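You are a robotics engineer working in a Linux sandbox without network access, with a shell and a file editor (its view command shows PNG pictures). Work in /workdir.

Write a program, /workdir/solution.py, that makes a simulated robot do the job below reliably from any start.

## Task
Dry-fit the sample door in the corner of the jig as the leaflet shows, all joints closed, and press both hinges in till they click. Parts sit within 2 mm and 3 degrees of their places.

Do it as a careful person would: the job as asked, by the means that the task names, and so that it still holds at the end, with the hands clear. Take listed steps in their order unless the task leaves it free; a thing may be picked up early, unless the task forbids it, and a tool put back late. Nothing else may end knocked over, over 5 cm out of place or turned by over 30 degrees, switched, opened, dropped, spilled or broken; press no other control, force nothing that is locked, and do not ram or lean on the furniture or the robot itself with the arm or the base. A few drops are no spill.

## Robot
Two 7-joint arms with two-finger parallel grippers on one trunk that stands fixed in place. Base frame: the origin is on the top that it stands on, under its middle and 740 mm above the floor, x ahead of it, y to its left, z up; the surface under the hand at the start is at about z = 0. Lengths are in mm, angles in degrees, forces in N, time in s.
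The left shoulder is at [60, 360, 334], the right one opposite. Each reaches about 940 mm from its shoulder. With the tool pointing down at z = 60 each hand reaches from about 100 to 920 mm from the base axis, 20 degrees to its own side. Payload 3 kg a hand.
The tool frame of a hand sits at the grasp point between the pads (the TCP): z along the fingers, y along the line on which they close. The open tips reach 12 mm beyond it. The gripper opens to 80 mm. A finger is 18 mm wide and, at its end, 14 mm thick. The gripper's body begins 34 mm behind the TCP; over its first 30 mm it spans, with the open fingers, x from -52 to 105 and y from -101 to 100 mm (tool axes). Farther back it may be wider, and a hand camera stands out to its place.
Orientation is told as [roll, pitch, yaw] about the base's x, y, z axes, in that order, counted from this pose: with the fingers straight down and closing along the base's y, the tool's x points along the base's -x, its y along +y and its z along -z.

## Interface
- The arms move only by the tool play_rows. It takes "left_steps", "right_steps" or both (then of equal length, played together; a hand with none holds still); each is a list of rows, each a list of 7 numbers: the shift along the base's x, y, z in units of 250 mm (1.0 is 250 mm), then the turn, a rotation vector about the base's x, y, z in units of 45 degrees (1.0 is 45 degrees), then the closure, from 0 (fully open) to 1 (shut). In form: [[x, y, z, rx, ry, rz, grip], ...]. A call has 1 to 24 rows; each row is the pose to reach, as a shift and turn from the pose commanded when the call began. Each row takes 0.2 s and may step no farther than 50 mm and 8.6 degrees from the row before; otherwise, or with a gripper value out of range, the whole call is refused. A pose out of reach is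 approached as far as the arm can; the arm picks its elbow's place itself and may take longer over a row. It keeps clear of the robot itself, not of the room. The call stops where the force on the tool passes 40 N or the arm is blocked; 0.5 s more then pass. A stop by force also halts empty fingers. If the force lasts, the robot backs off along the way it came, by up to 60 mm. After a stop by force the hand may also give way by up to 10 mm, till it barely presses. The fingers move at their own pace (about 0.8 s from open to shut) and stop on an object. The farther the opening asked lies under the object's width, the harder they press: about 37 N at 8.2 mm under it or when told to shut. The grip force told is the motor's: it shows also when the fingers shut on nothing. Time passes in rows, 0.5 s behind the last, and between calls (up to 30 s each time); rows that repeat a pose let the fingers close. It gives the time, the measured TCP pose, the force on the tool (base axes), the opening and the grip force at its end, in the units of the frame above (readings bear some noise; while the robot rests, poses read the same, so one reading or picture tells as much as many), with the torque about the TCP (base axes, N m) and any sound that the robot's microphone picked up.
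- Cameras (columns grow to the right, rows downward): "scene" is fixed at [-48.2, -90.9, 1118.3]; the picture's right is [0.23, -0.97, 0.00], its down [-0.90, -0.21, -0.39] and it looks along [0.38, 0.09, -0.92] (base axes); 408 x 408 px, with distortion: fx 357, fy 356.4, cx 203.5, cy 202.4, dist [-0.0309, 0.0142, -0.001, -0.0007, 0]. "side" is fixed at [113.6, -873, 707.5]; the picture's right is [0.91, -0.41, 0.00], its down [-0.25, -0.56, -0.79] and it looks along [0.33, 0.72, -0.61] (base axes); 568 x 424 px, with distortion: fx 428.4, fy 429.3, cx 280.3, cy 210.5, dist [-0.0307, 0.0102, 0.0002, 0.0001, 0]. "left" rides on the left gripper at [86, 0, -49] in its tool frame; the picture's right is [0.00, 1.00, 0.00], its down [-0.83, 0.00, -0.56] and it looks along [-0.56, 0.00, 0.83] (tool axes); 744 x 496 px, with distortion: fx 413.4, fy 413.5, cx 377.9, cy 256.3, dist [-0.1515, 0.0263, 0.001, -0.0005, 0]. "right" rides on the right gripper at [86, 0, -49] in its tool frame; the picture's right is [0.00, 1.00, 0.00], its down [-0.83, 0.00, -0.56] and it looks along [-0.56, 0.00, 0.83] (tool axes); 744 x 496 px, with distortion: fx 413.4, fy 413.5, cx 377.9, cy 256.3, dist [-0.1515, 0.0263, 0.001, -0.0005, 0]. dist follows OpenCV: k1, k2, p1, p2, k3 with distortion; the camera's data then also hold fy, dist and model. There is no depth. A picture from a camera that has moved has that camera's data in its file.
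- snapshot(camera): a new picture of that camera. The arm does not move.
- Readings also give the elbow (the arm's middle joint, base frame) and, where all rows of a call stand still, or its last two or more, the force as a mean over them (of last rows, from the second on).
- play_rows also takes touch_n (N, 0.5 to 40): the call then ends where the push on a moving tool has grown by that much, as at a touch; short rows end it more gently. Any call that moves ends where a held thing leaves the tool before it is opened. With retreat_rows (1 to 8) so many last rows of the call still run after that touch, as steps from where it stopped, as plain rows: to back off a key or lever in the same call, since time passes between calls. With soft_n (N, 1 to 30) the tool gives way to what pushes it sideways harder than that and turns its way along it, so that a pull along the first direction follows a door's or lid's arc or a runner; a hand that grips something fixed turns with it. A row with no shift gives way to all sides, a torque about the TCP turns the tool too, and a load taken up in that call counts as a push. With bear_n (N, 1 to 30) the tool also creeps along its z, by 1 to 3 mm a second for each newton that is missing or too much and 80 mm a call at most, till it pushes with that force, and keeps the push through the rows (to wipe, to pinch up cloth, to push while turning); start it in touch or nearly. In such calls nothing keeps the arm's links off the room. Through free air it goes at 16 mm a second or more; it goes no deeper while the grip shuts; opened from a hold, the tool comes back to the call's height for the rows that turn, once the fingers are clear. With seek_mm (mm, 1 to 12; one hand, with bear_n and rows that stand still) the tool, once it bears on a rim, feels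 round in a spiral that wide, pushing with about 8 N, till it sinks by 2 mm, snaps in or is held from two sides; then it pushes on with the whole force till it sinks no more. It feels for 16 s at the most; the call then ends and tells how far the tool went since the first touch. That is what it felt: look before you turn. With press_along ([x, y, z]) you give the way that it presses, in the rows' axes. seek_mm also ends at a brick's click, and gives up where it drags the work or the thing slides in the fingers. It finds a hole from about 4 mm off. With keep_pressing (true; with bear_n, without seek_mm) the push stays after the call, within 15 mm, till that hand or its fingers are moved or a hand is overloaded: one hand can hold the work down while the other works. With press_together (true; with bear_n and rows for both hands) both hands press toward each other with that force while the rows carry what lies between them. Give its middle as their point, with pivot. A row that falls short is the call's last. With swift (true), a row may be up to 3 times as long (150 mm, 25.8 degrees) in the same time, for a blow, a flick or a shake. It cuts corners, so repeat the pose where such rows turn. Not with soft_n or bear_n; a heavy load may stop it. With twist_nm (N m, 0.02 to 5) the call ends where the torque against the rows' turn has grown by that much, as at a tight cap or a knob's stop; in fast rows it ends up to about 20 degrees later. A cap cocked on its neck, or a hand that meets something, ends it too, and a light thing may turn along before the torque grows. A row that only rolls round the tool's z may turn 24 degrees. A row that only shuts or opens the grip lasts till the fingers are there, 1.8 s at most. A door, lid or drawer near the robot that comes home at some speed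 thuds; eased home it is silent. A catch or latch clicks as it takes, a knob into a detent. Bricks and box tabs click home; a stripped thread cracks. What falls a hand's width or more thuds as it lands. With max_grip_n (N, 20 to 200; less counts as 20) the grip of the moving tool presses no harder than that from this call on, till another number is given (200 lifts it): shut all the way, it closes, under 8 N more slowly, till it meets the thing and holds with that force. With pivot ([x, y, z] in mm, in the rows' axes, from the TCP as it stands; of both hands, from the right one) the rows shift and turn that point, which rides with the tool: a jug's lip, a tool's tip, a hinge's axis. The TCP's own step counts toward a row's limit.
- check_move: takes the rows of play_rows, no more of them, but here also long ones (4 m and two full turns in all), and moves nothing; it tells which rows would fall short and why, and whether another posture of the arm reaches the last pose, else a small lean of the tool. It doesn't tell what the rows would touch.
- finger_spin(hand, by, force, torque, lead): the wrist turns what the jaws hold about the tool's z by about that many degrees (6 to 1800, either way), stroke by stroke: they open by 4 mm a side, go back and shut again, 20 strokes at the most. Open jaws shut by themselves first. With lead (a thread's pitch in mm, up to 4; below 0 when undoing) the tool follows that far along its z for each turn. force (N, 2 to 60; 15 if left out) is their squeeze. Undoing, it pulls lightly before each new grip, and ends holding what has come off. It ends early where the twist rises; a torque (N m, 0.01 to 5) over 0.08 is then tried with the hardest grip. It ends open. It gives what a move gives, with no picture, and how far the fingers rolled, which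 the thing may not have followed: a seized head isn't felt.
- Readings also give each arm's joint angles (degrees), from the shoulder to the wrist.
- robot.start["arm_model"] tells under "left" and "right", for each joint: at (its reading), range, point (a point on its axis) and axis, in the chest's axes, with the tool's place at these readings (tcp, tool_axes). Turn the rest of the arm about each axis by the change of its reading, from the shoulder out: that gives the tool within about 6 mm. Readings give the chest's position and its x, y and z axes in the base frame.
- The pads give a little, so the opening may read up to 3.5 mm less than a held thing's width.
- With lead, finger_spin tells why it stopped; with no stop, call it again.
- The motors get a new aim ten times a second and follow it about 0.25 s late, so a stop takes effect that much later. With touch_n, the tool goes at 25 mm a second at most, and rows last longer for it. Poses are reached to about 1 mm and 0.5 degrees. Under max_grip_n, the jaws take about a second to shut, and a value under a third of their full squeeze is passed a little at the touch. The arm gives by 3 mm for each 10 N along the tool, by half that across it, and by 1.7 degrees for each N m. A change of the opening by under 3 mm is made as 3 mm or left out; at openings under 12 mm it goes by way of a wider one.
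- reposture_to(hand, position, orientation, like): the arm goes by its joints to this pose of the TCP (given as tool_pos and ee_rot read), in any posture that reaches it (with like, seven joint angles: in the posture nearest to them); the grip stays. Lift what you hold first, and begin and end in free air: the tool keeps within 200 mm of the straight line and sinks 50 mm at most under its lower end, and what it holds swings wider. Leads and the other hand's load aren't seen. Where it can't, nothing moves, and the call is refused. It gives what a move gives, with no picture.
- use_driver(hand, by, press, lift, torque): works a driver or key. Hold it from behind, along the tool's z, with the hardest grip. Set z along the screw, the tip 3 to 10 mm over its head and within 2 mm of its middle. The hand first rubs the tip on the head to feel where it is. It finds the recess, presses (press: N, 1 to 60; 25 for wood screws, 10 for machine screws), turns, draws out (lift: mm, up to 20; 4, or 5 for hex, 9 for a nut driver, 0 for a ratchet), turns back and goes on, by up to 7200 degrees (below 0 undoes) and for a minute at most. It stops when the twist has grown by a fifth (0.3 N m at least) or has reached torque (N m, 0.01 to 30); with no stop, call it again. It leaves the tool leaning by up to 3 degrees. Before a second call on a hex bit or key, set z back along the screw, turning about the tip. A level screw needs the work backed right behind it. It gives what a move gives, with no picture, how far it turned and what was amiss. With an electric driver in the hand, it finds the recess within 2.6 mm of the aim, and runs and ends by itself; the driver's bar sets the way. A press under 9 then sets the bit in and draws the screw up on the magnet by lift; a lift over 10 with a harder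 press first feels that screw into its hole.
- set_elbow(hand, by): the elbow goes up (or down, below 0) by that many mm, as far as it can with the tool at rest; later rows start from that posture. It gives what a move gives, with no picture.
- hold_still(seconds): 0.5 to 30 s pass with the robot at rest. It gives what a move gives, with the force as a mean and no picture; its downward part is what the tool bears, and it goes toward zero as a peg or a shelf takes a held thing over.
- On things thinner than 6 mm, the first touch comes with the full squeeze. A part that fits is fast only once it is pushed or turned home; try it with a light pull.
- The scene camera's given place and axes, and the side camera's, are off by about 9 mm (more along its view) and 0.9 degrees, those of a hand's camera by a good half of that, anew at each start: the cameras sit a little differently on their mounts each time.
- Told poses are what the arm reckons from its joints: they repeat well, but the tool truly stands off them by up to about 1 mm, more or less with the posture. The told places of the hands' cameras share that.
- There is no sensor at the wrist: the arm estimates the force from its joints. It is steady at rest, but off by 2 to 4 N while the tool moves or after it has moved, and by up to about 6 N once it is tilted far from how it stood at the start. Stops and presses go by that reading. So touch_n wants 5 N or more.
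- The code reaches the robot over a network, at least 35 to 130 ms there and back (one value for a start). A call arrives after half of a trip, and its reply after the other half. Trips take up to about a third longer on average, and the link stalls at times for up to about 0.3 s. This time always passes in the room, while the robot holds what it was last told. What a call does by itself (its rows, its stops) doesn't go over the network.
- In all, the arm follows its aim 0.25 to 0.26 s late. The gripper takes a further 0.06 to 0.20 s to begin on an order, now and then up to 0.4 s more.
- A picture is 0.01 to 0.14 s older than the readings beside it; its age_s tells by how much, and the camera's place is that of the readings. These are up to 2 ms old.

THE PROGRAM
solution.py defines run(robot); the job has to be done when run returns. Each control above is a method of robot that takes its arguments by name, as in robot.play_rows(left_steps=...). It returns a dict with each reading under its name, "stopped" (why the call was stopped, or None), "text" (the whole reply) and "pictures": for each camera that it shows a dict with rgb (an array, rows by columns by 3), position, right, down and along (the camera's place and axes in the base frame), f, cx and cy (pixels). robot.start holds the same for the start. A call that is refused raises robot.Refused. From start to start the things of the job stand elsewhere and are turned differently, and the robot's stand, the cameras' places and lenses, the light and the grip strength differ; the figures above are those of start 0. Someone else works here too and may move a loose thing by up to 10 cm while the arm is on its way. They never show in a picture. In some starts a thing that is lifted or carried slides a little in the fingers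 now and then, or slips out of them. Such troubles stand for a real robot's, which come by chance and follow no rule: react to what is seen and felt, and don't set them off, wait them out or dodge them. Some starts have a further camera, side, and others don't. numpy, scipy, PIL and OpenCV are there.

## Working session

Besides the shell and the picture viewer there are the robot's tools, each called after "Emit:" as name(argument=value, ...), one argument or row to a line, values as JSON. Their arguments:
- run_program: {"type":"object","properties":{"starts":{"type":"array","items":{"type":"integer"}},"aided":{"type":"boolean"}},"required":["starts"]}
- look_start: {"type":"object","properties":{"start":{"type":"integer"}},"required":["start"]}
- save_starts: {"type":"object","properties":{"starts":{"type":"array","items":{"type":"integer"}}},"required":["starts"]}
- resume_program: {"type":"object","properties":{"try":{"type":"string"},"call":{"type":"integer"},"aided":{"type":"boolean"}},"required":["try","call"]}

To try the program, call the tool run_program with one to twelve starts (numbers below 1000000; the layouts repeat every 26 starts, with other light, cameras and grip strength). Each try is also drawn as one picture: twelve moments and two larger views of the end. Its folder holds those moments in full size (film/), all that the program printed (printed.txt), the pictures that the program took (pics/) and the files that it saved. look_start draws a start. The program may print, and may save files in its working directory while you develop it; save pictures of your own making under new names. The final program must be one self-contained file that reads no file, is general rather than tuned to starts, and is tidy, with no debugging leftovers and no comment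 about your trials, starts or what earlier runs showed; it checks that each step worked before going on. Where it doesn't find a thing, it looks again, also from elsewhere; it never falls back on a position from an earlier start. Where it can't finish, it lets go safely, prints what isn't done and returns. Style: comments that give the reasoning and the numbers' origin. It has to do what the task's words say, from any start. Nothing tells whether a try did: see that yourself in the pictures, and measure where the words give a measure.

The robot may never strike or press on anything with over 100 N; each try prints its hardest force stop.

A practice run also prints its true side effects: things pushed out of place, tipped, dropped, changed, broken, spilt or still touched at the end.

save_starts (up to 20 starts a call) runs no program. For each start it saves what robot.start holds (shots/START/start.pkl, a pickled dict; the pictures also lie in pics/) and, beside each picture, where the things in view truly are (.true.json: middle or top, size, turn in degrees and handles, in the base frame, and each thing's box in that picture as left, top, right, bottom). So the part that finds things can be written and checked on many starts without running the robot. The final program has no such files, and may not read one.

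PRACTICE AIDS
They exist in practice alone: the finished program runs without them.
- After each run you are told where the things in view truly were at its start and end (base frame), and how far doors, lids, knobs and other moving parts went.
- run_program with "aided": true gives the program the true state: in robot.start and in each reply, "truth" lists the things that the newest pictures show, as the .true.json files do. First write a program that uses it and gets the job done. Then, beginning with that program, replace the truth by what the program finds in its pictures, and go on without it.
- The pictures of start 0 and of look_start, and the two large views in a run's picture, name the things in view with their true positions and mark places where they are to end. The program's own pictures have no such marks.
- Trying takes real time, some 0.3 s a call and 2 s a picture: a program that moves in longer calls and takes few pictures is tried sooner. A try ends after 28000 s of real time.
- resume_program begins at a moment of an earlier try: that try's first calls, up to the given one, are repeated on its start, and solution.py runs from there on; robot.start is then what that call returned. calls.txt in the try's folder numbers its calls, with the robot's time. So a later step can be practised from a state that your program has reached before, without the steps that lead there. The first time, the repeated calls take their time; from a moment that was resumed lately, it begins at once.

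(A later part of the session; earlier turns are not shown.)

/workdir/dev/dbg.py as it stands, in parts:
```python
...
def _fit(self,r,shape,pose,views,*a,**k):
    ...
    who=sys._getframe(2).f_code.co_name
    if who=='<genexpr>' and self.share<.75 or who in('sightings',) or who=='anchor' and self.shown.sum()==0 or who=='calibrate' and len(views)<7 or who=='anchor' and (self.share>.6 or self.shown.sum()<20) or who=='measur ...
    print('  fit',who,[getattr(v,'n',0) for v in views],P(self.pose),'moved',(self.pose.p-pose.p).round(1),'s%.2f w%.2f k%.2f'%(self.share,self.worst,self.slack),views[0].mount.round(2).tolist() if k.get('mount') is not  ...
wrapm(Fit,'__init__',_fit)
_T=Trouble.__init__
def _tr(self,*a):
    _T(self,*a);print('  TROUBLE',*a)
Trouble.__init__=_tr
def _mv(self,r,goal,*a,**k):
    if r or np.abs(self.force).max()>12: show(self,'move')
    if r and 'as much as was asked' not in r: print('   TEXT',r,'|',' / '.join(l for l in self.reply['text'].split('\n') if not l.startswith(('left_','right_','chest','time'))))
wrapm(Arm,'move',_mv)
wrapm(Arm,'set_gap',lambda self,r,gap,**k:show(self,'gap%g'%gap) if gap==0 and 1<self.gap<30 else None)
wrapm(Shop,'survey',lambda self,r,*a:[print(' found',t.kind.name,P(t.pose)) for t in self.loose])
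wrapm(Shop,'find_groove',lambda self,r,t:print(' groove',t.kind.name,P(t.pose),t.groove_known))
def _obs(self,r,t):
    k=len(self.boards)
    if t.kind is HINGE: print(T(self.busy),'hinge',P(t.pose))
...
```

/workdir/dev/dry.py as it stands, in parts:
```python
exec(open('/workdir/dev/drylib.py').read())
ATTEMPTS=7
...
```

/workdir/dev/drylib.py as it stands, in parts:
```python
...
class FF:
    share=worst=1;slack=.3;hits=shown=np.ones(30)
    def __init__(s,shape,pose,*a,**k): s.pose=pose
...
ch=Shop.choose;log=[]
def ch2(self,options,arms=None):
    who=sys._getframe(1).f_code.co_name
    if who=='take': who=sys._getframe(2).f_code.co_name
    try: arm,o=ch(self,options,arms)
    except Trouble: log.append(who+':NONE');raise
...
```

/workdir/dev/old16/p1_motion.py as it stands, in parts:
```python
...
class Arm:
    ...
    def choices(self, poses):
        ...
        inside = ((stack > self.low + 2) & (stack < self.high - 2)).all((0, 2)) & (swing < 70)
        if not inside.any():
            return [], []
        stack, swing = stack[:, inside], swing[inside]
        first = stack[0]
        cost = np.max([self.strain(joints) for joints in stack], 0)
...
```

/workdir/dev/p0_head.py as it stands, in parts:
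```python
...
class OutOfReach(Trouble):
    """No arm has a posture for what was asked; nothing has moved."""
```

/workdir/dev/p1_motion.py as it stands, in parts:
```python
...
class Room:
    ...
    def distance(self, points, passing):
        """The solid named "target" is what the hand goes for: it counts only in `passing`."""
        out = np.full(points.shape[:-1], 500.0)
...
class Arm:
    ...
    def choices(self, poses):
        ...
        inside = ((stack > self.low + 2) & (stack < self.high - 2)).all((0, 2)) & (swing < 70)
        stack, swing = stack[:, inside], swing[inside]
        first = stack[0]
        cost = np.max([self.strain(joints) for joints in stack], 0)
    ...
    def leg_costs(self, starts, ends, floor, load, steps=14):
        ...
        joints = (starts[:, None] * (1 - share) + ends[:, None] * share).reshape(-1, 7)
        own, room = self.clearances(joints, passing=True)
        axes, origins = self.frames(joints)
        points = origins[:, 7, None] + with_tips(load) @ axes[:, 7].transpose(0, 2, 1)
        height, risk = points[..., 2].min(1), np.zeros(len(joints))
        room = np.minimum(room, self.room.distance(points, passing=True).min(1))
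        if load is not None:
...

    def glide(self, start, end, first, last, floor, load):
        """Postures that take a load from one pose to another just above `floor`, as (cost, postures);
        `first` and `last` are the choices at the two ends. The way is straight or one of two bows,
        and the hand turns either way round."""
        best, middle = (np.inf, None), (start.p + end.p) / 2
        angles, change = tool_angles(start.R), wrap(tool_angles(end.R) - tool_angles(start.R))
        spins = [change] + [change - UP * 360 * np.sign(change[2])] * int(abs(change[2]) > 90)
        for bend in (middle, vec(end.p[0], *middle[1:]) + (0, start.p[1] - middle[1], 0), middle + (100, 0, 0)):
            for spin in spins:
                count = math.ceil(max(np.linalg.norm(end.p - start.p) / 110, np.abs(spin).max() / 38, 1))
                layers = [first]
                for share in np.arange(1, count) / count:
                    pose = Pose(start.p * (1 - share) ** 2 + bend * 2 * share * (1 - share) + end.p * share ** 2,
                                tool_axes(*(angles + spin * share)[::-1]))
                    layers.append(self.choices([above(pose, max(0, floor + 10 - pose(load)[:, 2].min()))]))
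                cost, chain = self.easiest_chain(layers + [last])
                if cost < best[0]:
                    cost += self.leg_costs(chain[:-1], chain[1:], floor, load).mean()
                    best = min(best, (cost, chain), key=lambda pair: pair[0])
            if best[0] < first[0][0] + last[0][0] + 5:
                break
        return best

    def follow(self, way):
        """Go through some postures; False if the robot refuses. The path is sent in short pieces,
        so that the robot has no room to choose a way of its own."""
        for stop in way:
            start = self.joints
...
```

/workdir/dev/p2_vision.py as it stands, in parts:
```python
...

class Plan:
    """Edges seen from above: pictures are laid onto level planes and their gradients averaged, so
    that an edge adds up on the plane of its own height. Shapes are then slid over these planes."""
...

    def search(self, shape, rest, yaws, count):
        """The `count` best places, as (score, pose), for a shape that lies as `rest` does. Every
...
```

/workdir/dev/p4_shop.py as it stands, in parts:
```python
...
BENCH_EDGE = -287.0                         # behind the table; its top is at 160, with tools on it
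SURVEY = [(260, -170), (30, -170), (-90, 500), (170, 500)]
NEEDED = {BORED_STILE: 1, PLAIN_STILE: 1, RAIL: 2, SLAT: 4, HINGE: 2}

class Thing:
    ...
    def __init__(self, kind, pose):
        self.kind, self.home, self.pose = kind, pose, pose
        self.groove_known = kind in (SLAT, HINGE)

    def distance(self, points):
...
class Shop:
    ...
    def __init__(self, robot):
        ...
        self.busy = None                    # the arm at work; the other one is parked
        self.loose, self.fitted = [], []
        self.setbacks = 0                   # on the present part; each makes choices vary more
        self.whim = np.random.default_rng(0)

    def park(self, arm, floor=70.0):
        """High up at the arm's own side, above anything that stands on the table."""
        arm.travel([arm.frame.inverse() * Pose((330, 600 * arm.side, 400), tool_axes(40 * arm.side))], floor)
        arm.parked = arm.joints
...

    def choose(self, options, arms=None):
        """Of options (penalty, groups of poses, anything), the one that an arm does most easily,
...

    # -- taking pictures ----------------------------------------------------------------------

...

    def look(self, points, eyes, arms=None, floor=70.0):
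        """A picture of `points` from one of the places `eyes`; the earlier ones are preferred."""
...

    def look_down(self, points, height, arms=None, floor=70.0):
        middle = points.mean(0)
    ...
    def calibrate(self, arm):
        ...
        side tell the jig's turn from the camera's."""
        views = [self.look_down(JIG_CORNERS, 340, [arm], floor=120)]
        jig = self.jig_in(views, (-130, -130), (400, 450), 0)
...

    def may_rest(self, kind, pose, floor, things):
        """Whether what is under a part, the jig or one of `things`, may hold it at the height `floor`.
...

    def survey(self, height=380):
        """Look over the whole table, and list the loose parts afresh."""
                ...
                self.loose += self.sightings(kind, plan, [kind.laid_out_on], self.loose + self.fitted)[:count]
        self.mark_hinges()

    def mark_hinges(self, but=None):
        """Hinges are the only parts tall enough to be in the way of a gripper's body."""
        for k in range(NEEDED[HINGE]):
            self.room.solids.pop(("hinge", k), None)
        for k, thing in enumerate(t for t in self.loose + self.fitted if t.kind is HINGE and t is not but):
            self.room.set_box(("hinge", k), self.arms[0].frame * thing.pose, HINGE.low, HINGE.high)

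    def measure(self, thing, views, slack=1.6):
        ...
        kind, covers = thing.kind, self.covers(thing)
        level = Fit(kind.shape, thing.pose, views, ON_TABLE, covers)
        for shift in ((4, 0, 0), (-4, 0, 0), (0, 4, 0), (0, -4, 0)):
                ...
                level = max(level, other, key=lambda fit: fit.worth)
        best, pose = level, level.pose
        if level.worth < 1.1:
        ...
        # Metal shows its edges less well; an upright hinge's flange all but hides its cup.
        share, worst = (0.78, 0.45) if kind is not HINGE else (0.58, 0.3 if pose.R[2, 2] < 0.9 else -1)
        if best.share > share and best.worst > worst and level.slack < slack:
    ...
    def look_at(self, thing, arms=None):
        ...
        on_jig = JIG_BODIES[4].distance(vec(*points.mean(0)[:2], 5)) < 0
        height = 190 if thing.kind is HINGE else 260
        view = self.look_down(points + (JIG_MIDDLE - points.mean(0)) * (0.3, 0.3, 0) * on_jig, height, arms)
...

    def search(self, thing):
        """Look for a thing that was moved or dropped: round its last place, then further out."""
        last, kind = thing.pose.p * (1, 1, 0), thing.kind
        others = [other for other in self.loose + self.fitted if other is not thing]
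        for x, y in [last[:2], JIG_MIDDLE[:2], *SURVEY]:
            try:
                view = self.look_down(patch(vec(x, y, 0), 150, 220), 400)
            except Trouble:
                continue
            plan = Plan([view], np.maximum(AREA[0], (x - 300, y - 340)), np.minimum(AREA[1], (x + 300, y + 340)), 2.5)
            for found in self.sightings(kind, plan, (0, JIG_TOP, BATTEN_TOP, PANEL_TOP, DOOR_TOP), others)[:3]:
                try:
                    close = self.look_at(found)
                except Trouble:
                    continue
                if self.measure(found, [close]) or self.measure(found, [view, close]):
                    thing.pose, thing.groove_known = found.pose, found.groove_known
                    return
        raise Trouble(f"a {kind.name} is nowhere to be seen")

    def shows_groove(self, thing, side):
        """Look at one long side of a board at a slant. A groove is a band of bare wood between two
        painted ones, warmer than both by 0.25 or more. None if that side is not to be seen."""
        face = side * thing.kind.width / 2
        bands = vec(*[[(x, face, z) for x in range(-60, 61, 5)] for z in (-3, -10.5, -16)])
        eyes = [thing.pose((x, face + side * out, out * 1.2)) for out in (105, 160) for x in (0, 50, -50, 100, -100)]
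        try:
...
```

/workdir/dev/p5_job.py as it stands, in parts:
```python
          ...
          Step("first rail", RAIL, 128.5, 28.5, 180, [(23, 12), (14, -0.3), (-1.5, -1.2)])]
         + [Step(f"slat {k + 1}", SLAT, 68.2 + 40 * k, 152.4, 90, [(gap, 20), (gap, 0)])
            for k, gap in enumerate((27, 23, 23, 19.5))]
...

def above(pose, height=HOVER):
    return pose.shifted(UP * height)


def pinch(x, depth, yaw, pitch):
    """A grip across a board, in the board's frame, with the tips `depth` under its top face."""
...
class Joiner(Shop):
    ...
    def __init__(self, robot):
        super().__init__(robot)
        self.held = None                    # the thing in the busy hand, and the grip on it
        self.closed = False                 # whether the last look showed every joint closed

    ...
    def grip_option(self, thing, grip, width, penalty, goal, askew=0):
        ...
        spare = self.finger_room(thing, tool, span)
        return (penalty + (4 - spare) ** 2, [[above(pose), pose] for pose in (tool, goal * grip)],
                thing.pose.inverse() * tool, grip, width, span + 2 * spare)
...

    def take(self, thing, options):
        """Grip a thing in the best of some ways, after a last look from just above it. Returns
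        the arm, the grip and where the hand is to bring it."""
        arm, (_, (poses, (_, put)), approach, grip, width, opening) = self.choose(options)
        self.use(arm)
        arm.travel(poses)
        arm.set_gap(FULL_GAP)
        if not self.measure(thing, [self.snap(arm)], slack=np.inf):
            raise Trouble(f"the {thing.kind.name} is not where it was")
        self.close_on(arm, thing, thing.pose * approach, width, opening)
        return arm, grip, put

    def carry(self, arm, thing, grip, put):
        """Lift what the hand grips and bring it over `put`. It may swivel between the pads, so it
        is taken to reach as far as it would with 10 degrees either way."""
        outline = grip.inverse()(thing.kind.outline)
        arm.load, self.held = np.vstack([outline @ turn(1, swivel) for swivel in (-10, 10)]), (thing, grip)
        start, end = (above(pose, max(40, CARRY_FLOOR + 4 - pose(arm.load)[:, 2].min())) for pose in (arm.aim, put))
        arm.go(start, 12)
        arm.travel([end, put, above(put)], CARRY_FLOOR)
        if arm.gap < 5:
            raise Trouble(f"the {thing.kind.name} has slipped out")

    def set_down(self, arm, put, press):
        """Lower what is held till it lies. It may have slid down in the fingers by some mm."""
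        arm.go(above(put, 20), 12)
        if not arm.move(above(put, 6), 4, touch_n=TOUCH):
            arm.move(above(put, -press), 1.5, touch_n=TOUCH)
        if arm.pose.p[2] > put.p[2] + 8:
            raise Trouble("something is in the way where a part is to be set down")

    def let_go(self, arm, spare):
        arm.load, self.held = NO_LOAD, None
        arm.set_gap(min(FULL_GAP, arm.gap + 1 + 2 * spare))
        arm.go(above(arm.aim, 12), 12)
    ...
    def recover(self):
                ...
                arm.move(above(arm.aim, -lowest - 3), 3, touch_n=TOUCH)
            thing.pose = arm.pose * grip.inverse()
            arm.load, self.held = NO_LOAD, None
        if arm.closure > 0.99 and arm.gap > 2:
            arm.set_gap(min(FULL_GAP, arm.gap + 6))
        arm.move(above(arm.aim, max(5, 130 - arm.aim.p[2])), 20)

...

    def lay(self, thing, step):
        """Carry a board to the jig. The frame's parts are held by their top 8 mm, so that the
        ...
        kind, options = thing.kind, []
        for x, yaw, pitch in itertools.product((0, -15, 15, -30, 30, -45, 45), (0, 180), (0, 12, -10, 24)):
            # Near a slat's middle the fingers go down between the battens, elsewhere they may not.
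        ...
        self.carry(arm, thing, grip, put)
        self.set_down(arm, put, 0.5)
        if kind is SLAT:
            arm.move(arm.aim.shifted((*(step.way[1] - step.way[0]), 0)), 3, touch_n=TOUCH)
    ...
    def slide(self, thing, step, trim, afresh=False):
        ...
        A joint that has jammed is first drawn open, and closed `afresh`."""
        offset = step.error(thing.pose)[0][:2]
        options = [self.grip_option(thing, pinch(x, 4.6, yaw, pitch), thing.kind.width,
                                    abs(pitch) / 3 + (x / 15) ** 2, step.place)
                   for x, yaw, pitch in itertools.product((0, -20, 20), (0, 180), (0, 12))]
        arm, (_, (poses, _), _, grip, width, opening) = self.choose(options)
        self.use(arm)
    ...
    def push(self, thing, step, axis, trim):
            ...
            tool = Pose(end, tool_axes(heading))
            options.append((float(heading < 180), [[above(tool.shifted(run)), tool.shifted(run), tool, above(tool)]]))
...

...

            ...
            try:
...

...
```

View /workdir/start0/pics/000_side.png

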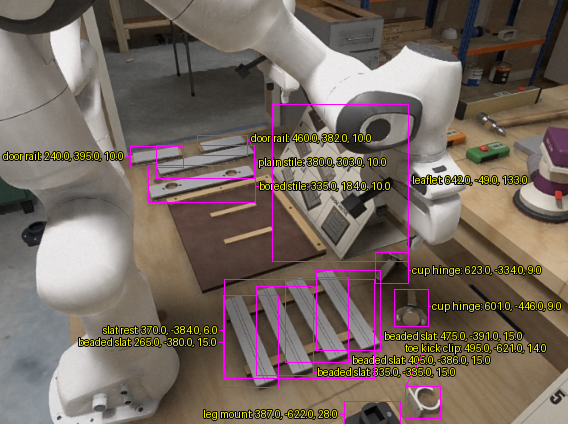

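```bash
cd /workdir; cat > /tmp/e5.py <<'EOF'
exec(open('/workdir/dev/ed.py').read())
edit('p0_head.py')
rep('''    """No arm has a posture for what was asked; nothing has moved."""
''','''    """No arm has a posture for what was asked; nothing has moved."""


class Lost(Trouble):
    """A search of the whole table did not turn up a part."""
''')

edit('p1_motion.py')
rep('''        """The solid named "target" is what the hand goes for: it counts only in `passing`."""''',
    '''        """The solid named "target" is what the hand goes for or holds: it counts only for an empty
        hand in `passing`."""''')
rep('''        own, room = self.clearances(joints, passing=True)
''','''        own, room = self.clearances(joints, load is None)
''')
rep('''self.room.distance(points, passing=True).min(1))''','''self.room.distance(points, load is None).min(1))''')
rep('''        stack, swing = stack[:, inside], swing[inside]
''','''        if not inside.any():
            return np.zeros(0), np.zeros((0, 7))
        stack, swing = stack[:, inside], swing[inside]
''')
between('    def glide(self','    def follow(self','''    def glide(self, start, end, first, last, floor, load):
        """Postures that take a load from one pose to another just above `floor`, and what that costs
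        beyond the best of `first` and `last`, the choices at the two ends. The way is straight or
        one of two bows, and the hand turns either way round."""
        best, middle = (np.inf, None), (start.p + end.p) / 2
        if not (len(first[0]) and len(last[0])):
            return best
        angles, change = tool_angles(start.R), wrap(tool_angles(end.R) - tool_angles(start.R))
        spins = [change] + [change - UP * 360 * np.sign(change[2])] * int(abs(change[2]) > 90)
        for bend in (middle, vec(end.p[0], start.p[1], middle[2]), middle + (100, 0, 0)):
            for spin in spins:
                count = math.ceil(max(np.linalg.norm(end.p - start.p) / 110, np.abs(spin).max() / 38, 1))
                layers = [first]
                for share in np.arange(1, count) / count:
                    pose = Pose(start.p * (1 - share) ** 2 + bend * 2 * share * (1 - share) + end.p * share ** 2,
                                tool_axes(*(angles + spin * share)[::-1]))
                    layers.append(self.choices([above(pose, max(0, floor + 10 - pose(load)[:, 2].min()))]))
                cost, chain = self.easiest_chain(layers + [last])
                cost -= first[0][0] + last[0][0]
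                if cost < best[0]:
                    cost += self.leg_costs(chain[:-1], chain[1:], floor, load).mean()
                    best = min(best, (cost, chain), key=lambda pair: pair[0])
            if best[0] < 5:
                break
        return best

''')

edit('p2_vision.py')
rep('''class Plan:
''','''def around(pose, by):
    return [pose.shifted(shift) for shift in ((0, 0, 0), (by, 0, 0), (-by, 0, 0), (0, by, 0), (0, -by, 0))]


def best_fit(shape, guesses, *args, **options):
    """Edges lie close together, so a fit may settle on the wrong ones; this is the best of those
    from several first guesses. A nearly perfect one ends the search."""
    best = None
    for guess in guesses:
        fit = Fit(shape, guess, *args, **options)
        best = fit if best is None or fit.worth > best.worth else best
        if best.worth > 1.05:
            break
    return best


class Plan:
''')

edit('p4_shop.py')
rep('''        self.loose, self.fitted = [], []
''','''        self.loose, self.fitted = [], []
        self.target = None                  # the part that is being fitted
''')
rep('''    def park(self, arm, floor=70.0):
        """High up at the arm's own side, above anything that stands on the table."""
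''','''    def park(self, arm, floor=LOOK_FLOOR):
        """High up at the arm's own side, above anything that stands on the table."""
        self.mark_hinges()
''')
rep('''NEEDED = {''','''LOOK_FLOOR = DOOR_TOP + HINGE.thick + 6      # a hinge that has gone astray may stand on the door
NEEDED = {''')
between('    def choose(self','    # -- taking pictures','''    def choose(self, options, arms=None, further=None):
        """Of options (penalty, groups of poses, anything), the one that an arm does most easily,
        as (arm, option). The poses of a group are reached from one another by rows. `further` adds
        a cost of up to 10 that is slow to work out, so it is asked only of the best dozen."""
        self.mark_hinges()
        ranked, bound = [], np.inf
        penalties = [option[0] + self.whim.uniform(0, 2 * self.setbacks) for option in options]
        for penalty, option in sorted(zip(penalties, options), key=lambda pair: pair[0]):
            for arm in arms or self.arms:
                cost = penalty + (1.5 if self.busy not in (None, arm) else 0.0)
                for poses in option[1]:
                    # A stretched arm gives way more, and reaches across the other one's place.
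                    cost += max(0, np.linalg.norm((arm.frame(poses[0].p) - arm.shoulder)[:2]) - 520) / 70
                    cost += arm.cost(poses) if cost < bound else np.inf
                if cost < bound:
                    ranked.append((cost, arm, option))
                    bound = min(bound, cost + (10 if further else 0))
        best, least = None, np.inf
        for cost, arm, option in sorted(ranked, key=lambda item: item[0])[:12]:
            cost += min(further(arm, option), 10) if further and cost < least else 0
            if cost < least:
                best, least = (arm, option), cost
        if best is None:
            raise OutOfReach("no arm reaches there")
        return best

''')
rep('def look(self, points, eyes, arms=None, floor=70.0)','def look(self, points, eyes, arms=None, floor=LOOK_FLOOR)')
rep('def look_down(self, points, height, arms=None, floor=70.0)','def look_down(self, points, height, arms=None, floor=LOOK_FLOOR)')
rep('self.look_down(JIG_CORNERS, 340, [arm], floor=120)','self.look_down(JIG_CORNERS, 340, [arm])')
between('    def may_rest(self','    def survey(self','''    def footing(self, kind, pose, floor, things):
        """How well the jig and `things` would hold a part at the height `floor`: 1 if it lies squarely
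        on them, less if it would lean, 0 if it would float. One picture alone does not tell a near
        thing from a far one well."""
        points = pose([kind.middle + (x * kind.length, 0, z * kind.thick) for x in np.linspace(-0.4, 0.4, 17)
                       for z in ((0,) if kind is not HINGE or pose.R[2, 2] > 0.9 else (-0.35, 0.4))])
        tops = [(body, body.top) for body in JIG_BODIES]
        tops += [(thing, thing.pose.p[2]) for thing in things if thing.kind is not HINGE]
        under = np.max([top * (body.distance(points * (1, 1, 0) + UP * (top - 1)) < 0) for body, top in tops], 0)
        under = np.maximum(under, kind.laid_out_on * (floor > 0))
        bears = np.abs(under - floor) < 3
        if bears.any() and under.max() < floor + 3:
            if np.linalg.norm((points[bears].mean(0) - points.mean(0))[:2]) < 0.15 * kind.length:
                return 1.0
        return 0.6 * (under.min() - 3 < floor < under.max() + 3)

    def sightings(self, kind, plan, floors, known):
        """Likely poses of a kind of part that lies on one of the heights `floors`, best first,
        leaving out the places of the things `known`."""
        yaws = range(0, 360, 6) if kind is HINGE else range(0, 180, 3)
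        found, covers = [], self.covers()
        for rest, floor in itertools.product(kind.rests, floors):
            for score, pose in plan.search(kind.shape, rest.shifted(UP * floor), yaws, 8):
                footing = self.footing(kind, pose, floor, known)
                if score < 0.2 or not footing:
                    continue
                if kind is HINGE:           # it is small, so views from afar only blur the verdict
                    view = max(plan.views, key=lambda view: len(kind.shape.samples(pose, view, covers))
                               / np.linalg.norm(view.camera.p - pose.p))
                    fit = best_fit(kind.shape, around(pose, 2), [view], covers=covers, reaches=(4, 3, 2))
                else:
                    fit = Fit(kind.shape, pose, plan.views, covers=covers, reaches=(6, 4, 2))
                found.append((score * footing * fit.worth, fit.pose))
        things = []
        for worth, pose in sorted(found, key=lambda item: -item[0]):
            side = self.bore_side(pose, plan.views) if kind in (BORED_STILE, PLAIN_STILE) else 0
            if (worth > LEAST_SIGHTING and bool(side) == (kind is BORED_STILE)
                    and all(other.distance(pose(kind.middle)) > 3 for other in known + things)):
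                things.append(Thing(kind, pose * Pose.flat(0, 0, 0, 180 * (side < 0))))
        return things

''')
rep('''        self.mark_hinges()

    def mark_hinges(self, but=None):
        """Hinges are the only parts tall enough to be in the way of a gripper's body."""
        for k in range(NEEDED[HINGE]):
            self.room.solids.pop(("hinge", k), None)
        for k, thing in enumerate(t for t in self.loose + self.fitted if t.kind is HINGE and t is not but):
            self.room.set_box(("hinge", k), self.arms[0].frame * thing.pose, HINGE.low, HINGE.high)
''','''
    def mark_hinges(self):
        """Hinges are the only parts tall enough to be in the way of a hand."""
        for name in ("target", *range(NEEDED[HINGE])):
            self.room.solids.pop(name, None)
        for k, thing in enumerate(thing for thing in self.loose + self.fitted if thing.kind is HINGE):
            self.room.set_box("target" if thing is self.target else k, self.arms[0].frame * thing.pose,
                              HINGE.low, HINGE.high)
''')
between('        level = Fit(kind.shape, thing.pose, views, ON_TABLE, covers)','        best, pose = level','''        level = best_fit(kind.shape, around(thing.pose, 4), views, ON_TABLE, covers)
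''')
rep('else (0.58, 0.3 if','else (0.55, 0.3 if')
rep('height = 190 if thing.kind is HINGE else 260','height = 230 if thing.kind is HINGE else 260')
rep('''        self.groove_known = kind in (SLAT, HINGE)
''','''        self.groove_known = kind not in (RAIL, PLAIN_STILE)     # bores lie away from the groove
''')
between('    def search(self','    def shows_groove','''    def search(self, thing):
        """Look for a thing that was moved or dropped: round its last place, then further out."""
        last, kind = thing.pose, thing.kind
        others = [other for other in self.loose + self.fitted if other is not thing]
        height = 400 + self.whim.uniform(-60, 40) * bool(self.setbacks)
        for x, y in [last.p[:2], JIG_MIDDLE[:2], *SURVEY]:
            try:
                view = self.look_down(patch(vec(x, y, 0), 150, 220), height)
            except Trouble:
                continue
            plan = Plan([view], np.maximum(AREA[0], (x - 300, y - 340)), np.minimum(AREA[1], (x + 300, y + 340)), 2.5)
            for found in self.sightings(kind, plan, (0, JIG_TOP, BATTEN_TOP, PANEL_TOP, DOOR_TOP), others)[:3]:
                try:
                    close = self.look_at(found)
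                except Trouble:
                    continue
                if self.measure(found, [close]) or self.measure(found, [view, close]):
                    thing.pose = found.pose
                    if not found.groove_known:      # from above it looks the same either way round
                        turned = wrap(found.pose.yaw - last.yaw)
                        thing.pose = found.pose * Pose.flat(0, 0, 0, 180 * (abs(turned) > 90))
                        thing.groove_known &= np.linalg.norm(found.pose.p - last.p) < 15
                    return
        raise Lost(f"a {kind.name} is nowhere to be seen")

''')
rep('''SURVEY = [''','''LEAST_SIGHTING = 0.1
SURVEY = [''')

edit('p5_job.py')
rep('''def above(pose, height=HOVER):
    return pose.shifted(UP * height)


''','''def hover(pose):
    return above(pose, HOVER)


def load_of(thing, grip):
    """Points of a held thing, in tool axes. It may swivel between the pads, so it is taken to reach
    as far as it would with 10 degrees either way."""
    outline = grip.inverse()(thing.kind.outline)
    return np.vstack([outline @ turn(1, swivel) for swivel in (-10, 10)])


def lifted(pose, load):
    return above(pose, max(40, CARRY_FLOOR + 8 - pose(with_tips(load))[:, 2].min()))


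''')
rep('68.2 + 40 * k','68.6 + 40.15 * k')
rep('[[above(pose), pose] for pose in (tool, goal * grip)]','[[hover(pose), pose] for pose in (tool, goal * grip)]')
between('    def take(self','    def set_down','''    def take(self, thing, options):
        """Grip a thing in the best of some ways, after a last look from just above it. The posture
        is chosen with the way to its goal in mind. Returns the arm, the grip and where the hand is
        to bring it."""
        def way_on(arm, option):
            _, ((over, tool), (_, put)), _, grip, _, _ = option
            load = load_of(thing, grip)
            start, end = max(over, lifted(tool, load), key=lambda pose: pose.p[2]), lifted(put, load)
            return arm.glide(start, end, arm.choices([start, tool]), arm.choices([end, put]), CARRY_FLOOR, load)

        arm, option = self.choose(options, further=lambda arm, option: way_on(arm, option)[0])
        _, (poses, (_, put)), approach, grip, width, opening = option
        _, chain = way_on(arm, option)
        self.use(arm)
        arm.travel(poses, like=None if chain is None else chain[0])
        arm.set_gap(FULL_GAP)
        if not self.measure(thing, [self.snap(arm)], slack=np.inf):
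            raise Trouble(f"the {thing.kind.name} is not where it was")
        self.close_on(arm, thing, thing.pose * approach, width, opening)
        return arm, grip, put

    def carry(self, arm, thing, grip, put):
        """Lift what the hand grips and bring it over `put`: gliding low if the arm can, so that it
        does not fall far if it slips, and else by any free way."""
        load, self.held = load_of(thing, grip), (thing, grip)
        arm.go(lifted(arm.aim, load), 12)
        poses = [lifted(put, load), put, hover(put)]
        _, chain = arm.glide(arm.aim, poses[0], (np.zeros(1), arm.joints[None]), arm.choices(poses), CARRY_FLOOR, load)
        if chain is None or not arm.follow(chain[1:]):
            arm.travel(poses, CARRY_FLOOR, load)
        if arm.gap < 5:
            raise Trouble(f"the {thing.kind.name} has slipped out")

''')
rep('''        arm.load, self.held = NO_LOAD, None
        arm.set_gap(min(FULL_GAP, arm.gap + 1''','''        self.held = None
        arm.set_gap(min(FULL_GAP, arm.gap + 1''')
rep('''            thing.pose = arm.pose * grip.inverse()
            arm.load, self.held = NO_LOAD, None
''','''            thing.pose, self.held = arm.pose * grip.inverse(), None
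''')
rep('max(5, 130 - arm.aim.p[2])','max(5, LOOK_FLOOR + TIP + 5 - arm.aim.p[2])')
between('''        for x, yaw, pitch in itertools.product((0, -15, 15, -30, 30, -45, 45)''','''        self.set_down(arm, put, 0.5)
        if kind is SLAT''','''        places, flips = (0, -15, 15, -30, 30, -45, 45), (0,)
        if kind is SLAT:                    # one that lies right under a shoulder is reached only near its end
            places, flips = places + (-78, 78), (0, 180)
        for x, yaw, pitch, flip in itertools.product(places, (0, 180), (0, 12, -10, 24), flips):
            # Near a slat's middle and its outer end the fingers go down beside the battens.
            depth = 8 if kind is not SLAT else 8.5 if abs(x) <= 15 or (-x if flip else x) > 70 else 5
            penalty = abs(pitch) / 5 + min(abs(x) / 25, 2.2) ** 2 + 3 * (depth < 8)
            options.append(self.grip_option(thing, pinch(x, depth, yaw, pitch), kind.width, penalty,
                                            step.at(step.way[0]) * Pose.flat(0, 0, 0, flip)))
        arm, grip, put = self.take(thing, options)
        self.draw_out(arm, thing, step)
        self.carry(arm, thing, grip, put)
''')
rep('''    def lay(self, thing, step):''','''    def draw_out(self, arm, thing, step):
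        """If the gripped part lies in or near its place, open its joints the way they close."""
        offset, yaw = step.error(thing.pose)
        offset = offset[:2]
        if abs(wrap(yaw, 180)) < 10 and (np.abs(offset) < step.way[0] + 12).all():
            for stop in step.way[::-1]:
                arm.move(arm.aim.shifted((*np.maximum(0, stop - offset), 0)), 3, touch_n=20)
                offset = np.maximum(offset, stop)

    def lay(self, thing, step):''')
rep('''        offset = step.error(thing.pose)[0][:2]
        for stop in step.way[::-1]:
            arm.move(arm.aim.shifted((*np.maximum(0, stop - offset), 0)), 3, touch_n=20)
            offset = np.maximum(offset, stop)
        self.fitted.remove''','''        self.draw_out(arm, thing, step)
        self.fitted.remove''')
rep('[[above(tool.shifted(run)), tool.shifted(run), tool, above(tool)]]','[[hover(tool.shifted(run)), tool.shifted(run), tool, hover(tool)]]')
rep('arm.go(above(arm.aim), 35)','arm.go(hover(arm.aim), 35)')
rep('arm.cost([above(tilted), tilted])','arm.cost([hover(tilted), tilted])')
rep('''                nudges += 1
            except Trouble:
''','''                nudges += 1
            except Lost:
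                raise
            except Trouble:
''')
rep('''        self.mark_hinges(but=thing)
''','')
rep('''                    self.stage(thing)
            except Trouble:
''','''                    self.stage(thing)
            except Lost:
                raise
            except Trouble:
''')
between('''        held = max((Fit(HINGE_SHAPE''','''        bores = Fit''','''        guesses = [arm.pose * Pose((x, 0, z), np.eye(3)) * grip.inverse() for z in (0, 5, 10) for x in (0, -3, 3)]
        held = best_fit(HINGE_SHAPE, guesses, [view], (5, 1, 5, 0.5, 3, 0.5), reaches=(14, 8, 5, 3), axes=arm.pose.R)
''')
rep('''        thing = self.next_loose(STEPS''','''        thing = self.target = self.next_loose(STEPS''')
rep('''        self.fitted.append(thing)
        self.mark_hinges()
''','''        self.fitted.append(thing)
        self.target = None
''')
rep('if troubles > 4:','if troubles > 3:')
edit(None)
EOF
python3 /tmp/e5.py && dev/build.sh && grep -n "above([a-z_.]*)" dev/p5_job.py; grep -n "NO_LOAD\|\.load\b\|may_rest" dev/p*.py; cat dev/off.py
```

```text
1833 ../solution.py
import sys,pickle,glob,json,os,time
exec(''.join(open(n).read() for n in sorted(glob.glob('/workdir/dev/p[0-9]_*.py'))))
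np.set_printoptions(suppress=True,precision=2,linewidth=160)
class FakeArm:
    def __init__(s,pic,mount,gap=80):
        s.frame=Pose.flat(0,0,0,0);s.mount=mount
        u,_,vt=np.linalg.svd(np.c_[pic['right'],pic['down'],pic['along']])
        cam=Pose(pic['position'],u@vt);seat=Pose(CAMERA_AT,np.c_[(0,1,0),(-.827,0,-.562),(-.562,0,.827)])
        s.pose=cam*seat.inverse();s.gap=gap
def load(f,mounts,n=None,gap=80):
    pic,o=pickle.load(open(f,'rb'));b=os.path.basename(f)
    n=n or o.get('arm') or ('left' if b.startswith(('parts','stile','rail','g')) or (b[0]=='l' and b[1].isdigit()) else 'right')
    return View(pic,FakeArm(pic,mounts[n],gap))
def draw(v,items,f=2,crop=None,covers=()):
    im=cv2.resize(np.clip(255*(v.rgb/255)**.8,0,255).astype(np.uint8),None,fx=f,fy=f,interpolation=cv2.INTER_CUBIC);allp=[]
    for shape,pose in items:
        k=shape.samples(pose,v,covers);px=v.project(pose(shape.points[k]));allp+=list(px)
        for x,y in px: cv2.circle(im,(int((x+.5)*f),int((y+.5)*f)),1,(0,255,0),-1)
    if crop:
        c=(np.mean(allp,0)*f).astype(int) if allp else (0,0);im=np.pad(im,((crop,crop),(crop,crop),(0,0)))[c[1]:c[1]+2*crop,c[0]:c[0]+2*crop]
    return np.ascontiguousarray(im[::-1,::-1,::-1])
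def tile(ims,cols,out='/tmp/l.png'):
    ims=list(ims)+[ims[0]*0]*(-len(ims)%cols);cv2.imwrite(out,np.vstack([np.hstack(ims[i:i+cols]) for i in range(0,len(ims),cols)]))
```

```bash
cd /workdir; cat > /tmp/sv.py <<'EOF'
exec(open('/tmp/a.py').read());exec(open('/workdir/dev/truth.py').read())
K={'bored stile':BORED_STILE,'plain stile':PLAIN_STILE,'door rail':RAIL,'beaded slat':SLAT,'cup hinge':HINGE}
import re
for S in map(int,sys.argv[2:]):
    run='%s_%d'%(sys.argv[1],S)
    vs=[]
    for n in range(12,24):
        try: v=lv(run,n)
        except Exception: break
        if v.things: break
        vs.append(v)
    vs=vs[-4:]
    sh=Sh(vs[0]);sh.whim=None
    T0=things(S%26);fr=vs[0].arm.frame
    plan=Plan(vs,*AREA,2.5);t0=time.time();out=[]
    W={}
    old=Thing.__init__
    def ti(s,k,p):
        old(s,k,p);s.w=sys._getframe(1).f_locals.get('worth')
    Thing.__init__=ti
    for kind,count in NEEDED.items():
        f=sh.sightings(kind,plan,[kind.laid_out_on],sh.loose);sh.loose+=f[:count]
        tr=[np.array(t['centre']) for t in T0 if K.get(t['name']) is kind]
        out.append(kind.name[:5]+' '+' '.join('%.2f%s%s'%(t.w,'' if min(np.linalg.norm((fr(t.pose(kind.middle))-c)[:2]) for c in tr)<8 else 'X','|' if i==count-1 else '') for i,t in enumerate(f[:count+2])))
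    Thing.__init__=old
    g=re.search(r'groove bored stile .* y(\S+)',open(rundir(run)+'/log.txt').read())
    print(S,[v.n for v in vs],'%.0fs'%(time.time()-t0),'; '.join(out),'yaw %.0f'%sh.loose[0].pose.yaw,g and g.group(1),flush=True)
EOF
(OMP_NUM_THREADS=1 python3 /tmp/sv.py 16 52 53 54 55 56 57 > /tmp/o1 2>&1 &) ; OMP_NUM_THREADS=1 python3 /tmp/sv.py 16 58 59 60 61 62 63; sleep 5; cat /tmp/o1
```

```text
58 [16, 17, 18, 19] 6s bored 1.07|; plain 1.05| 0.20X; rail 1.05 1.04|; slat 1.08 1.08 1.06 1.05| 0.15X; hinge 0.46 0.44| 0.20X 0.15X yaw 180 179.9
59 [16, 17, 18, 19] 6s bored 1.06| 0.14X 0.12X; plain 1.00| 0.18X; rail 1.06 1.04|; slat 1.08 1.07 1.04 0.85| 0.18X 0.14X; hinge 0.46X 0.36| 0.14X 0.14X yaw -179 -178.9
60 [16, 17, 18, 19] 5s bored 1.08|; plain 1.08| 0.17X; rail 1.05 1.03|; slat 1.08 1.07 1.07 1.04| 0.15X; hinge 0.50 0.40| 0.14X 0.12X yaw -177 3.0
61 [16, 17, 18, 19] 6s bored 1.06| 0.21X 0.17X; plain 1.04|; rail 1.05 0.99| 0.12X; slat 1.06 1.05 1.05 1.05| 0.16X; hinge 0.39 0.35| 0.14X yaw -180 180.0
62 [16, 17, 18, 19] 5s bored 0.71| 0.17X 0.16X; plain 0.43| 0.12X; rail 0.93 0.84| 0.15X; slat 1.06 1.05 1.05 1.00| 0.19X; hinge 0.39X 0.30X| 0.16X 0.15X yaw 179 179.1
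63 [16, 17, 18, 19] 5s bored 1.07| 0.12X; plain 1.07|; rail 1.05 1.05|; slat 1.06 1.06 1.06 1.05| 0.16X; hinge 0.53 0.33| 0.18X 0.16 yaw -176 -176.2
52 [16, 17, 18, 19] 6s bored 1.04| 0.22X 0.21X; plain 1.07| 0.23X 0.17X; rail 1.05 1.05|; slat 1.05 1.05 1.03 1.03| 0.25X; hinge 0.46 0.37| 0.18X 0.17 yaw 179 178.9
53 [16, 17, 18, 19] 6s bored 1.06| 0.15X 0.12X; plain 1.05| 0.17X; rail 1.06 1.03| 0.15X; slat 1.09 1.07 1.05 1.04| 0.16X; hinge 0.57 0.42| 0.13X 0.11X yaw -173 -172.6
54 [16, 17, 18, 19] 5s bored 1.07| 0.17X 0.13X; plain 1.07|; rail 1.07 1.04| 0.11X; slat 1.07 1.06 1.04 1.04| 0.17X; hinge 0.45 0.35| 0.15X 0.12X yaw 173 173.2
55 [16, 17, 18, 19] 5s bored 1.03|; plain 1.09| 0.21X 0.16X; rail 1.08 1.06|; slat 1.07 1.06 1.05 0.99| 0.14X; hinge 0.49 0.44| 0.21X 0.20X yaw 179 179.0
56 [16, 17, 18, 19] 5s bored 1.08| 0.12X; plain 1.00|; rail 1.07 1.06|; slat 1.07 1.07 1.06 1.05| 0.18X; hinge 0.39 0.26| 0.15X 0.12X yaw -177 -176.4
57 [16, 17, 18, 19] 6s bored 1.06|; plain 1.05| 0.20X 0.15X; rail 1.05 1.04|; slat 1.04 1.02 1.00 0.91| 0.18X; hinge 0.65 0.37| 0.22X 0.16X yaw 176 176.3
```

```bash
cd /workdir; grep -n "groove bored\|found bored\|bored stile offset" runs/016_start60/log.txt | head; grep -n "found hinge" runs/016_start{59,62}/log.txt;  grep -n -m3 " hinge \[" runs/016_start{59,62}/log.txt; cat > /tmp/q.py <<'EOF'
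exec(open('/tmp/a.py').read());exec(open('/workdir/dev/truth.py').read())
for S in (59,62):
    vs=[lv('16_%d'%S,n) for n in range(16,20)];sh=Sh(vs[0]);fr=vs[0].arm.frame
    f=sh.sightings(HINGE,Plan(vs,*AREA,2.5),[0],[])
    print([(t.pose(HINGE.middle),round(t.pose.yaw),t.pose.R[2,2].round(2)) for t in f[:3]],[(fr.inverse()(t['centre']),t['tilt']) for t in things(S%26) if t['name']=='cup hinge'])
EOF
python3 /tmp/q.py
```

```text
4: found bored stile [129. -96.  19.] y2.8 t0.0
15: groove bored stile [130.3 -95.7  19. ] y3.0 t0.0 False
16:t138 bored stile offset [101.8, -248.23, -12.0] yaw -87.04  t0.0
20: groove bored stile [ 33.2 164.4  31. ] y-90.0 t0.0 False
21:t186 bored stile offset [4.72, 11.95, 0.0] yaw 179.95  t0.0
24: groove bored stile [ 33.1 164.5  31. ] y89.9 t0.0 True
25:t228 bored stile offset [4.6, 11.98, 0.0] yaw -0.15  t0.0
27:t247 bored stile offset [0.22, 0.25, 0.0] yaw -0.07  t0.0
runs/016_start59/log.txt:12: found hinge [-136.   424.4   17.5] y126.4 t107.5
runs/016_start59/log.txt:13: found hinge [ 15.7 456.5  17.5] y138.1 t107.5
runs/016_start62/log.txt:12: found hinge [-136.   462.1   17.5] y104.4 t107.5
runs/016_start62/log.txt:13: found hinge [204.7 457.9  11.5] y61.3 t0.0
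runs/016_start59/log.txt:12: found hinge [-136.   424.4   17.5] y126.4 t107.5
runs/016_start59/log.txt:13: found hinge [ 15.7 456.5  17.5] y138.1 t107.5
runs/016_start59/log.txt:77:t687 hinge [ 13.6 455.9  17.5] y137.5 t107.5
runs/016_start62/log.txt:12: found hinge [-136.   462.1   17.5] y104.4 t107.5
runs/016_start62/log.txt:13: found hinge [204.7 457.9  11.5] y61.3 t0.0
[(array([-112.68,  441.59,    9.21]), 126, np.float64(-0.3)), (array([ 33.58, 479.9 ,   9.21]), 138, np.float64(-0.3)), (array([307.82, 448.61,   9.21]), 178, np.float64(-0.3))] [(array([-107.09,  447.44,    9.  ]), 107), (array([ 39.02, 480.95,   9.  ]), 107)]
[(array([-107.67,  469.08,    9.21]), 105, np.float64(-0.3)), (array([-39.36, 632.44,   9.21]), 101, np.float64(-0.3)), (array([204.17, 458.55,  41.6 ]), 61, np.float64(1.0))] [(array([-100.87,  475.21,    9.  ]), 107), (array([-27.52, 635.72,   9.  ]), 107)]
```

```bash
cd /workdir; cat > /tmp/e6.py <<'EOF'
exec(open('/workdir/dev/ed.py').read())
edit('p4_shop.py')
rep('LEAST_SIGHTING = 0.1\n','')
rep('''            if (worth > LEAST_SIGHTING and''','''            if (worth > 0.15 and''')
rep('''        things = []
        for worth, pose in sorted(found''','''        things = []                         # a board is worth about 1, a hinge 0.4, chance edges 0.15
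        for worth, pose in sorted(found''')
edit('dbg.py')
rep('''    if who=='<genexpr>' and self.share<.75 or who in('sightings',)''','''    if who in('sightings','best_fit')''')
rep('''wrapm(Fit,'__init__',_fit)
''','''wrapm(Fit,'__init__',_fit)
_bf=best_fit
def best_fit(shape,guesses,views,*a,**k):
    import sys
    f=_bf(shape,guesses,views,*a,**k);who=sys._getframe(1).f_code.co_name
    if who=='line_up' or who=='measure' and not(f.share>(.66 if shape.kind==ANY else .85) and f.worst>.5 and np.linalg.norm(f.pose.p-guesses[0].p)<4):
        print('  best',who,[getattr(v,'n',0) for v in views],P(f.pose),'moved',(f.pose.p-guesses[0].p).round(1),'s%.2f w%.2f k%.2f'%(f.share,f.worst,f.slack))
    return f
def _gl(self,r,*a):
    import sys
    if sys._getframe(2).f_code.co_name=='carry' and not r[0]<6: print('  glide cost %.1f'%r[0])
wrapm(Arm,'glide',_gl)
wrapm(Arm,'follow',lambda self,r,way:r or print('  REFUSED',self.shunned[-1].round().astype(int).tolist(),'own %.0f room %.0f'%tuple(c[0] for c in self.clearances(self.shunned[-1:]))))
''')
edit('drylib.py')
rep('share=worst=1;','share=worst=1;worth=1.25;')
rep('''    self.mark_hinges()
''','')
rep('''def ch2(self,options,arms=None):''','''def ch2(self,options,arms=None,further=None):''')
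rep('ch(self,options,arms)','ch(self,options,arms,further)')
rep('''_T=Trouble.__init__''','''_g=Arm.glide
def g2(self,*a):
    r=_g(self,*a)
    if sys._getframe(1).f_code.co_name=='carry': log.append('g%.0f'%r[0])
    return r
Arm.glide=g2
_T=Trouble.__init__''')
edit(None)
EOF
python3 /tmp/e6.py; for S in 0 8; do (OMP_NUM_THREADS=1 timeout 500 python3 dev/dry.py $S > /tmp/d$S 2>&1 &); done; sleep 100; cat /tmp/d0 /tmp/d8
```

```text
0 [500. 110.] OK t736 cpu28 lay:r2 g1 sli:r3 lay:l2 g1 sli:l1 lay:r1 g1 pus:r0 lay:r6 g2 pus:r0 lay:l3 g2 pus:l0 lay:l9 g3 pus:l0 lay:l9 g14 sli:l1 lay:l5 g4 sli:l1 sta:r4 g2 sta:r5 g4 pre:l1 g1 sta:r10 g3 sta:r6 g4 pre:r2 g2
   !! jump right [ 578.6 -147.9  400. ] ['get_ready', 'build', '<module>'] [ 17.   6.   5. 121.  -1.  52.  23.] [-67.  -4.  88. 109.   4.  72.  19.]
   !! jump left [328.1 107.6 102.6] ['go', 'let_go', 'lg2'] [ 42.  14.   1. 160.  -2.   6. -45.] [-30.   1.  73. 162.  -2.  18. -45.]
8 [500. 260.] OK t762 cpu35 cal:l12 lay:l6 g2 sli:l1 lay:l6 g6 sli:r1 lay:r1 g1 pus:r1 lay:l1 g1 pus:l1 lay:l1 g1 pus:r0 lay:l32 g3 pus:r0 lay:l6 ginf sli:l1 lay:l6 ginf sli:r1 sta:r3 g1 sta:l6 g4 pre:l3 g2 sta:r20 ginf sta:l4 g5 pre:l1 g2
```

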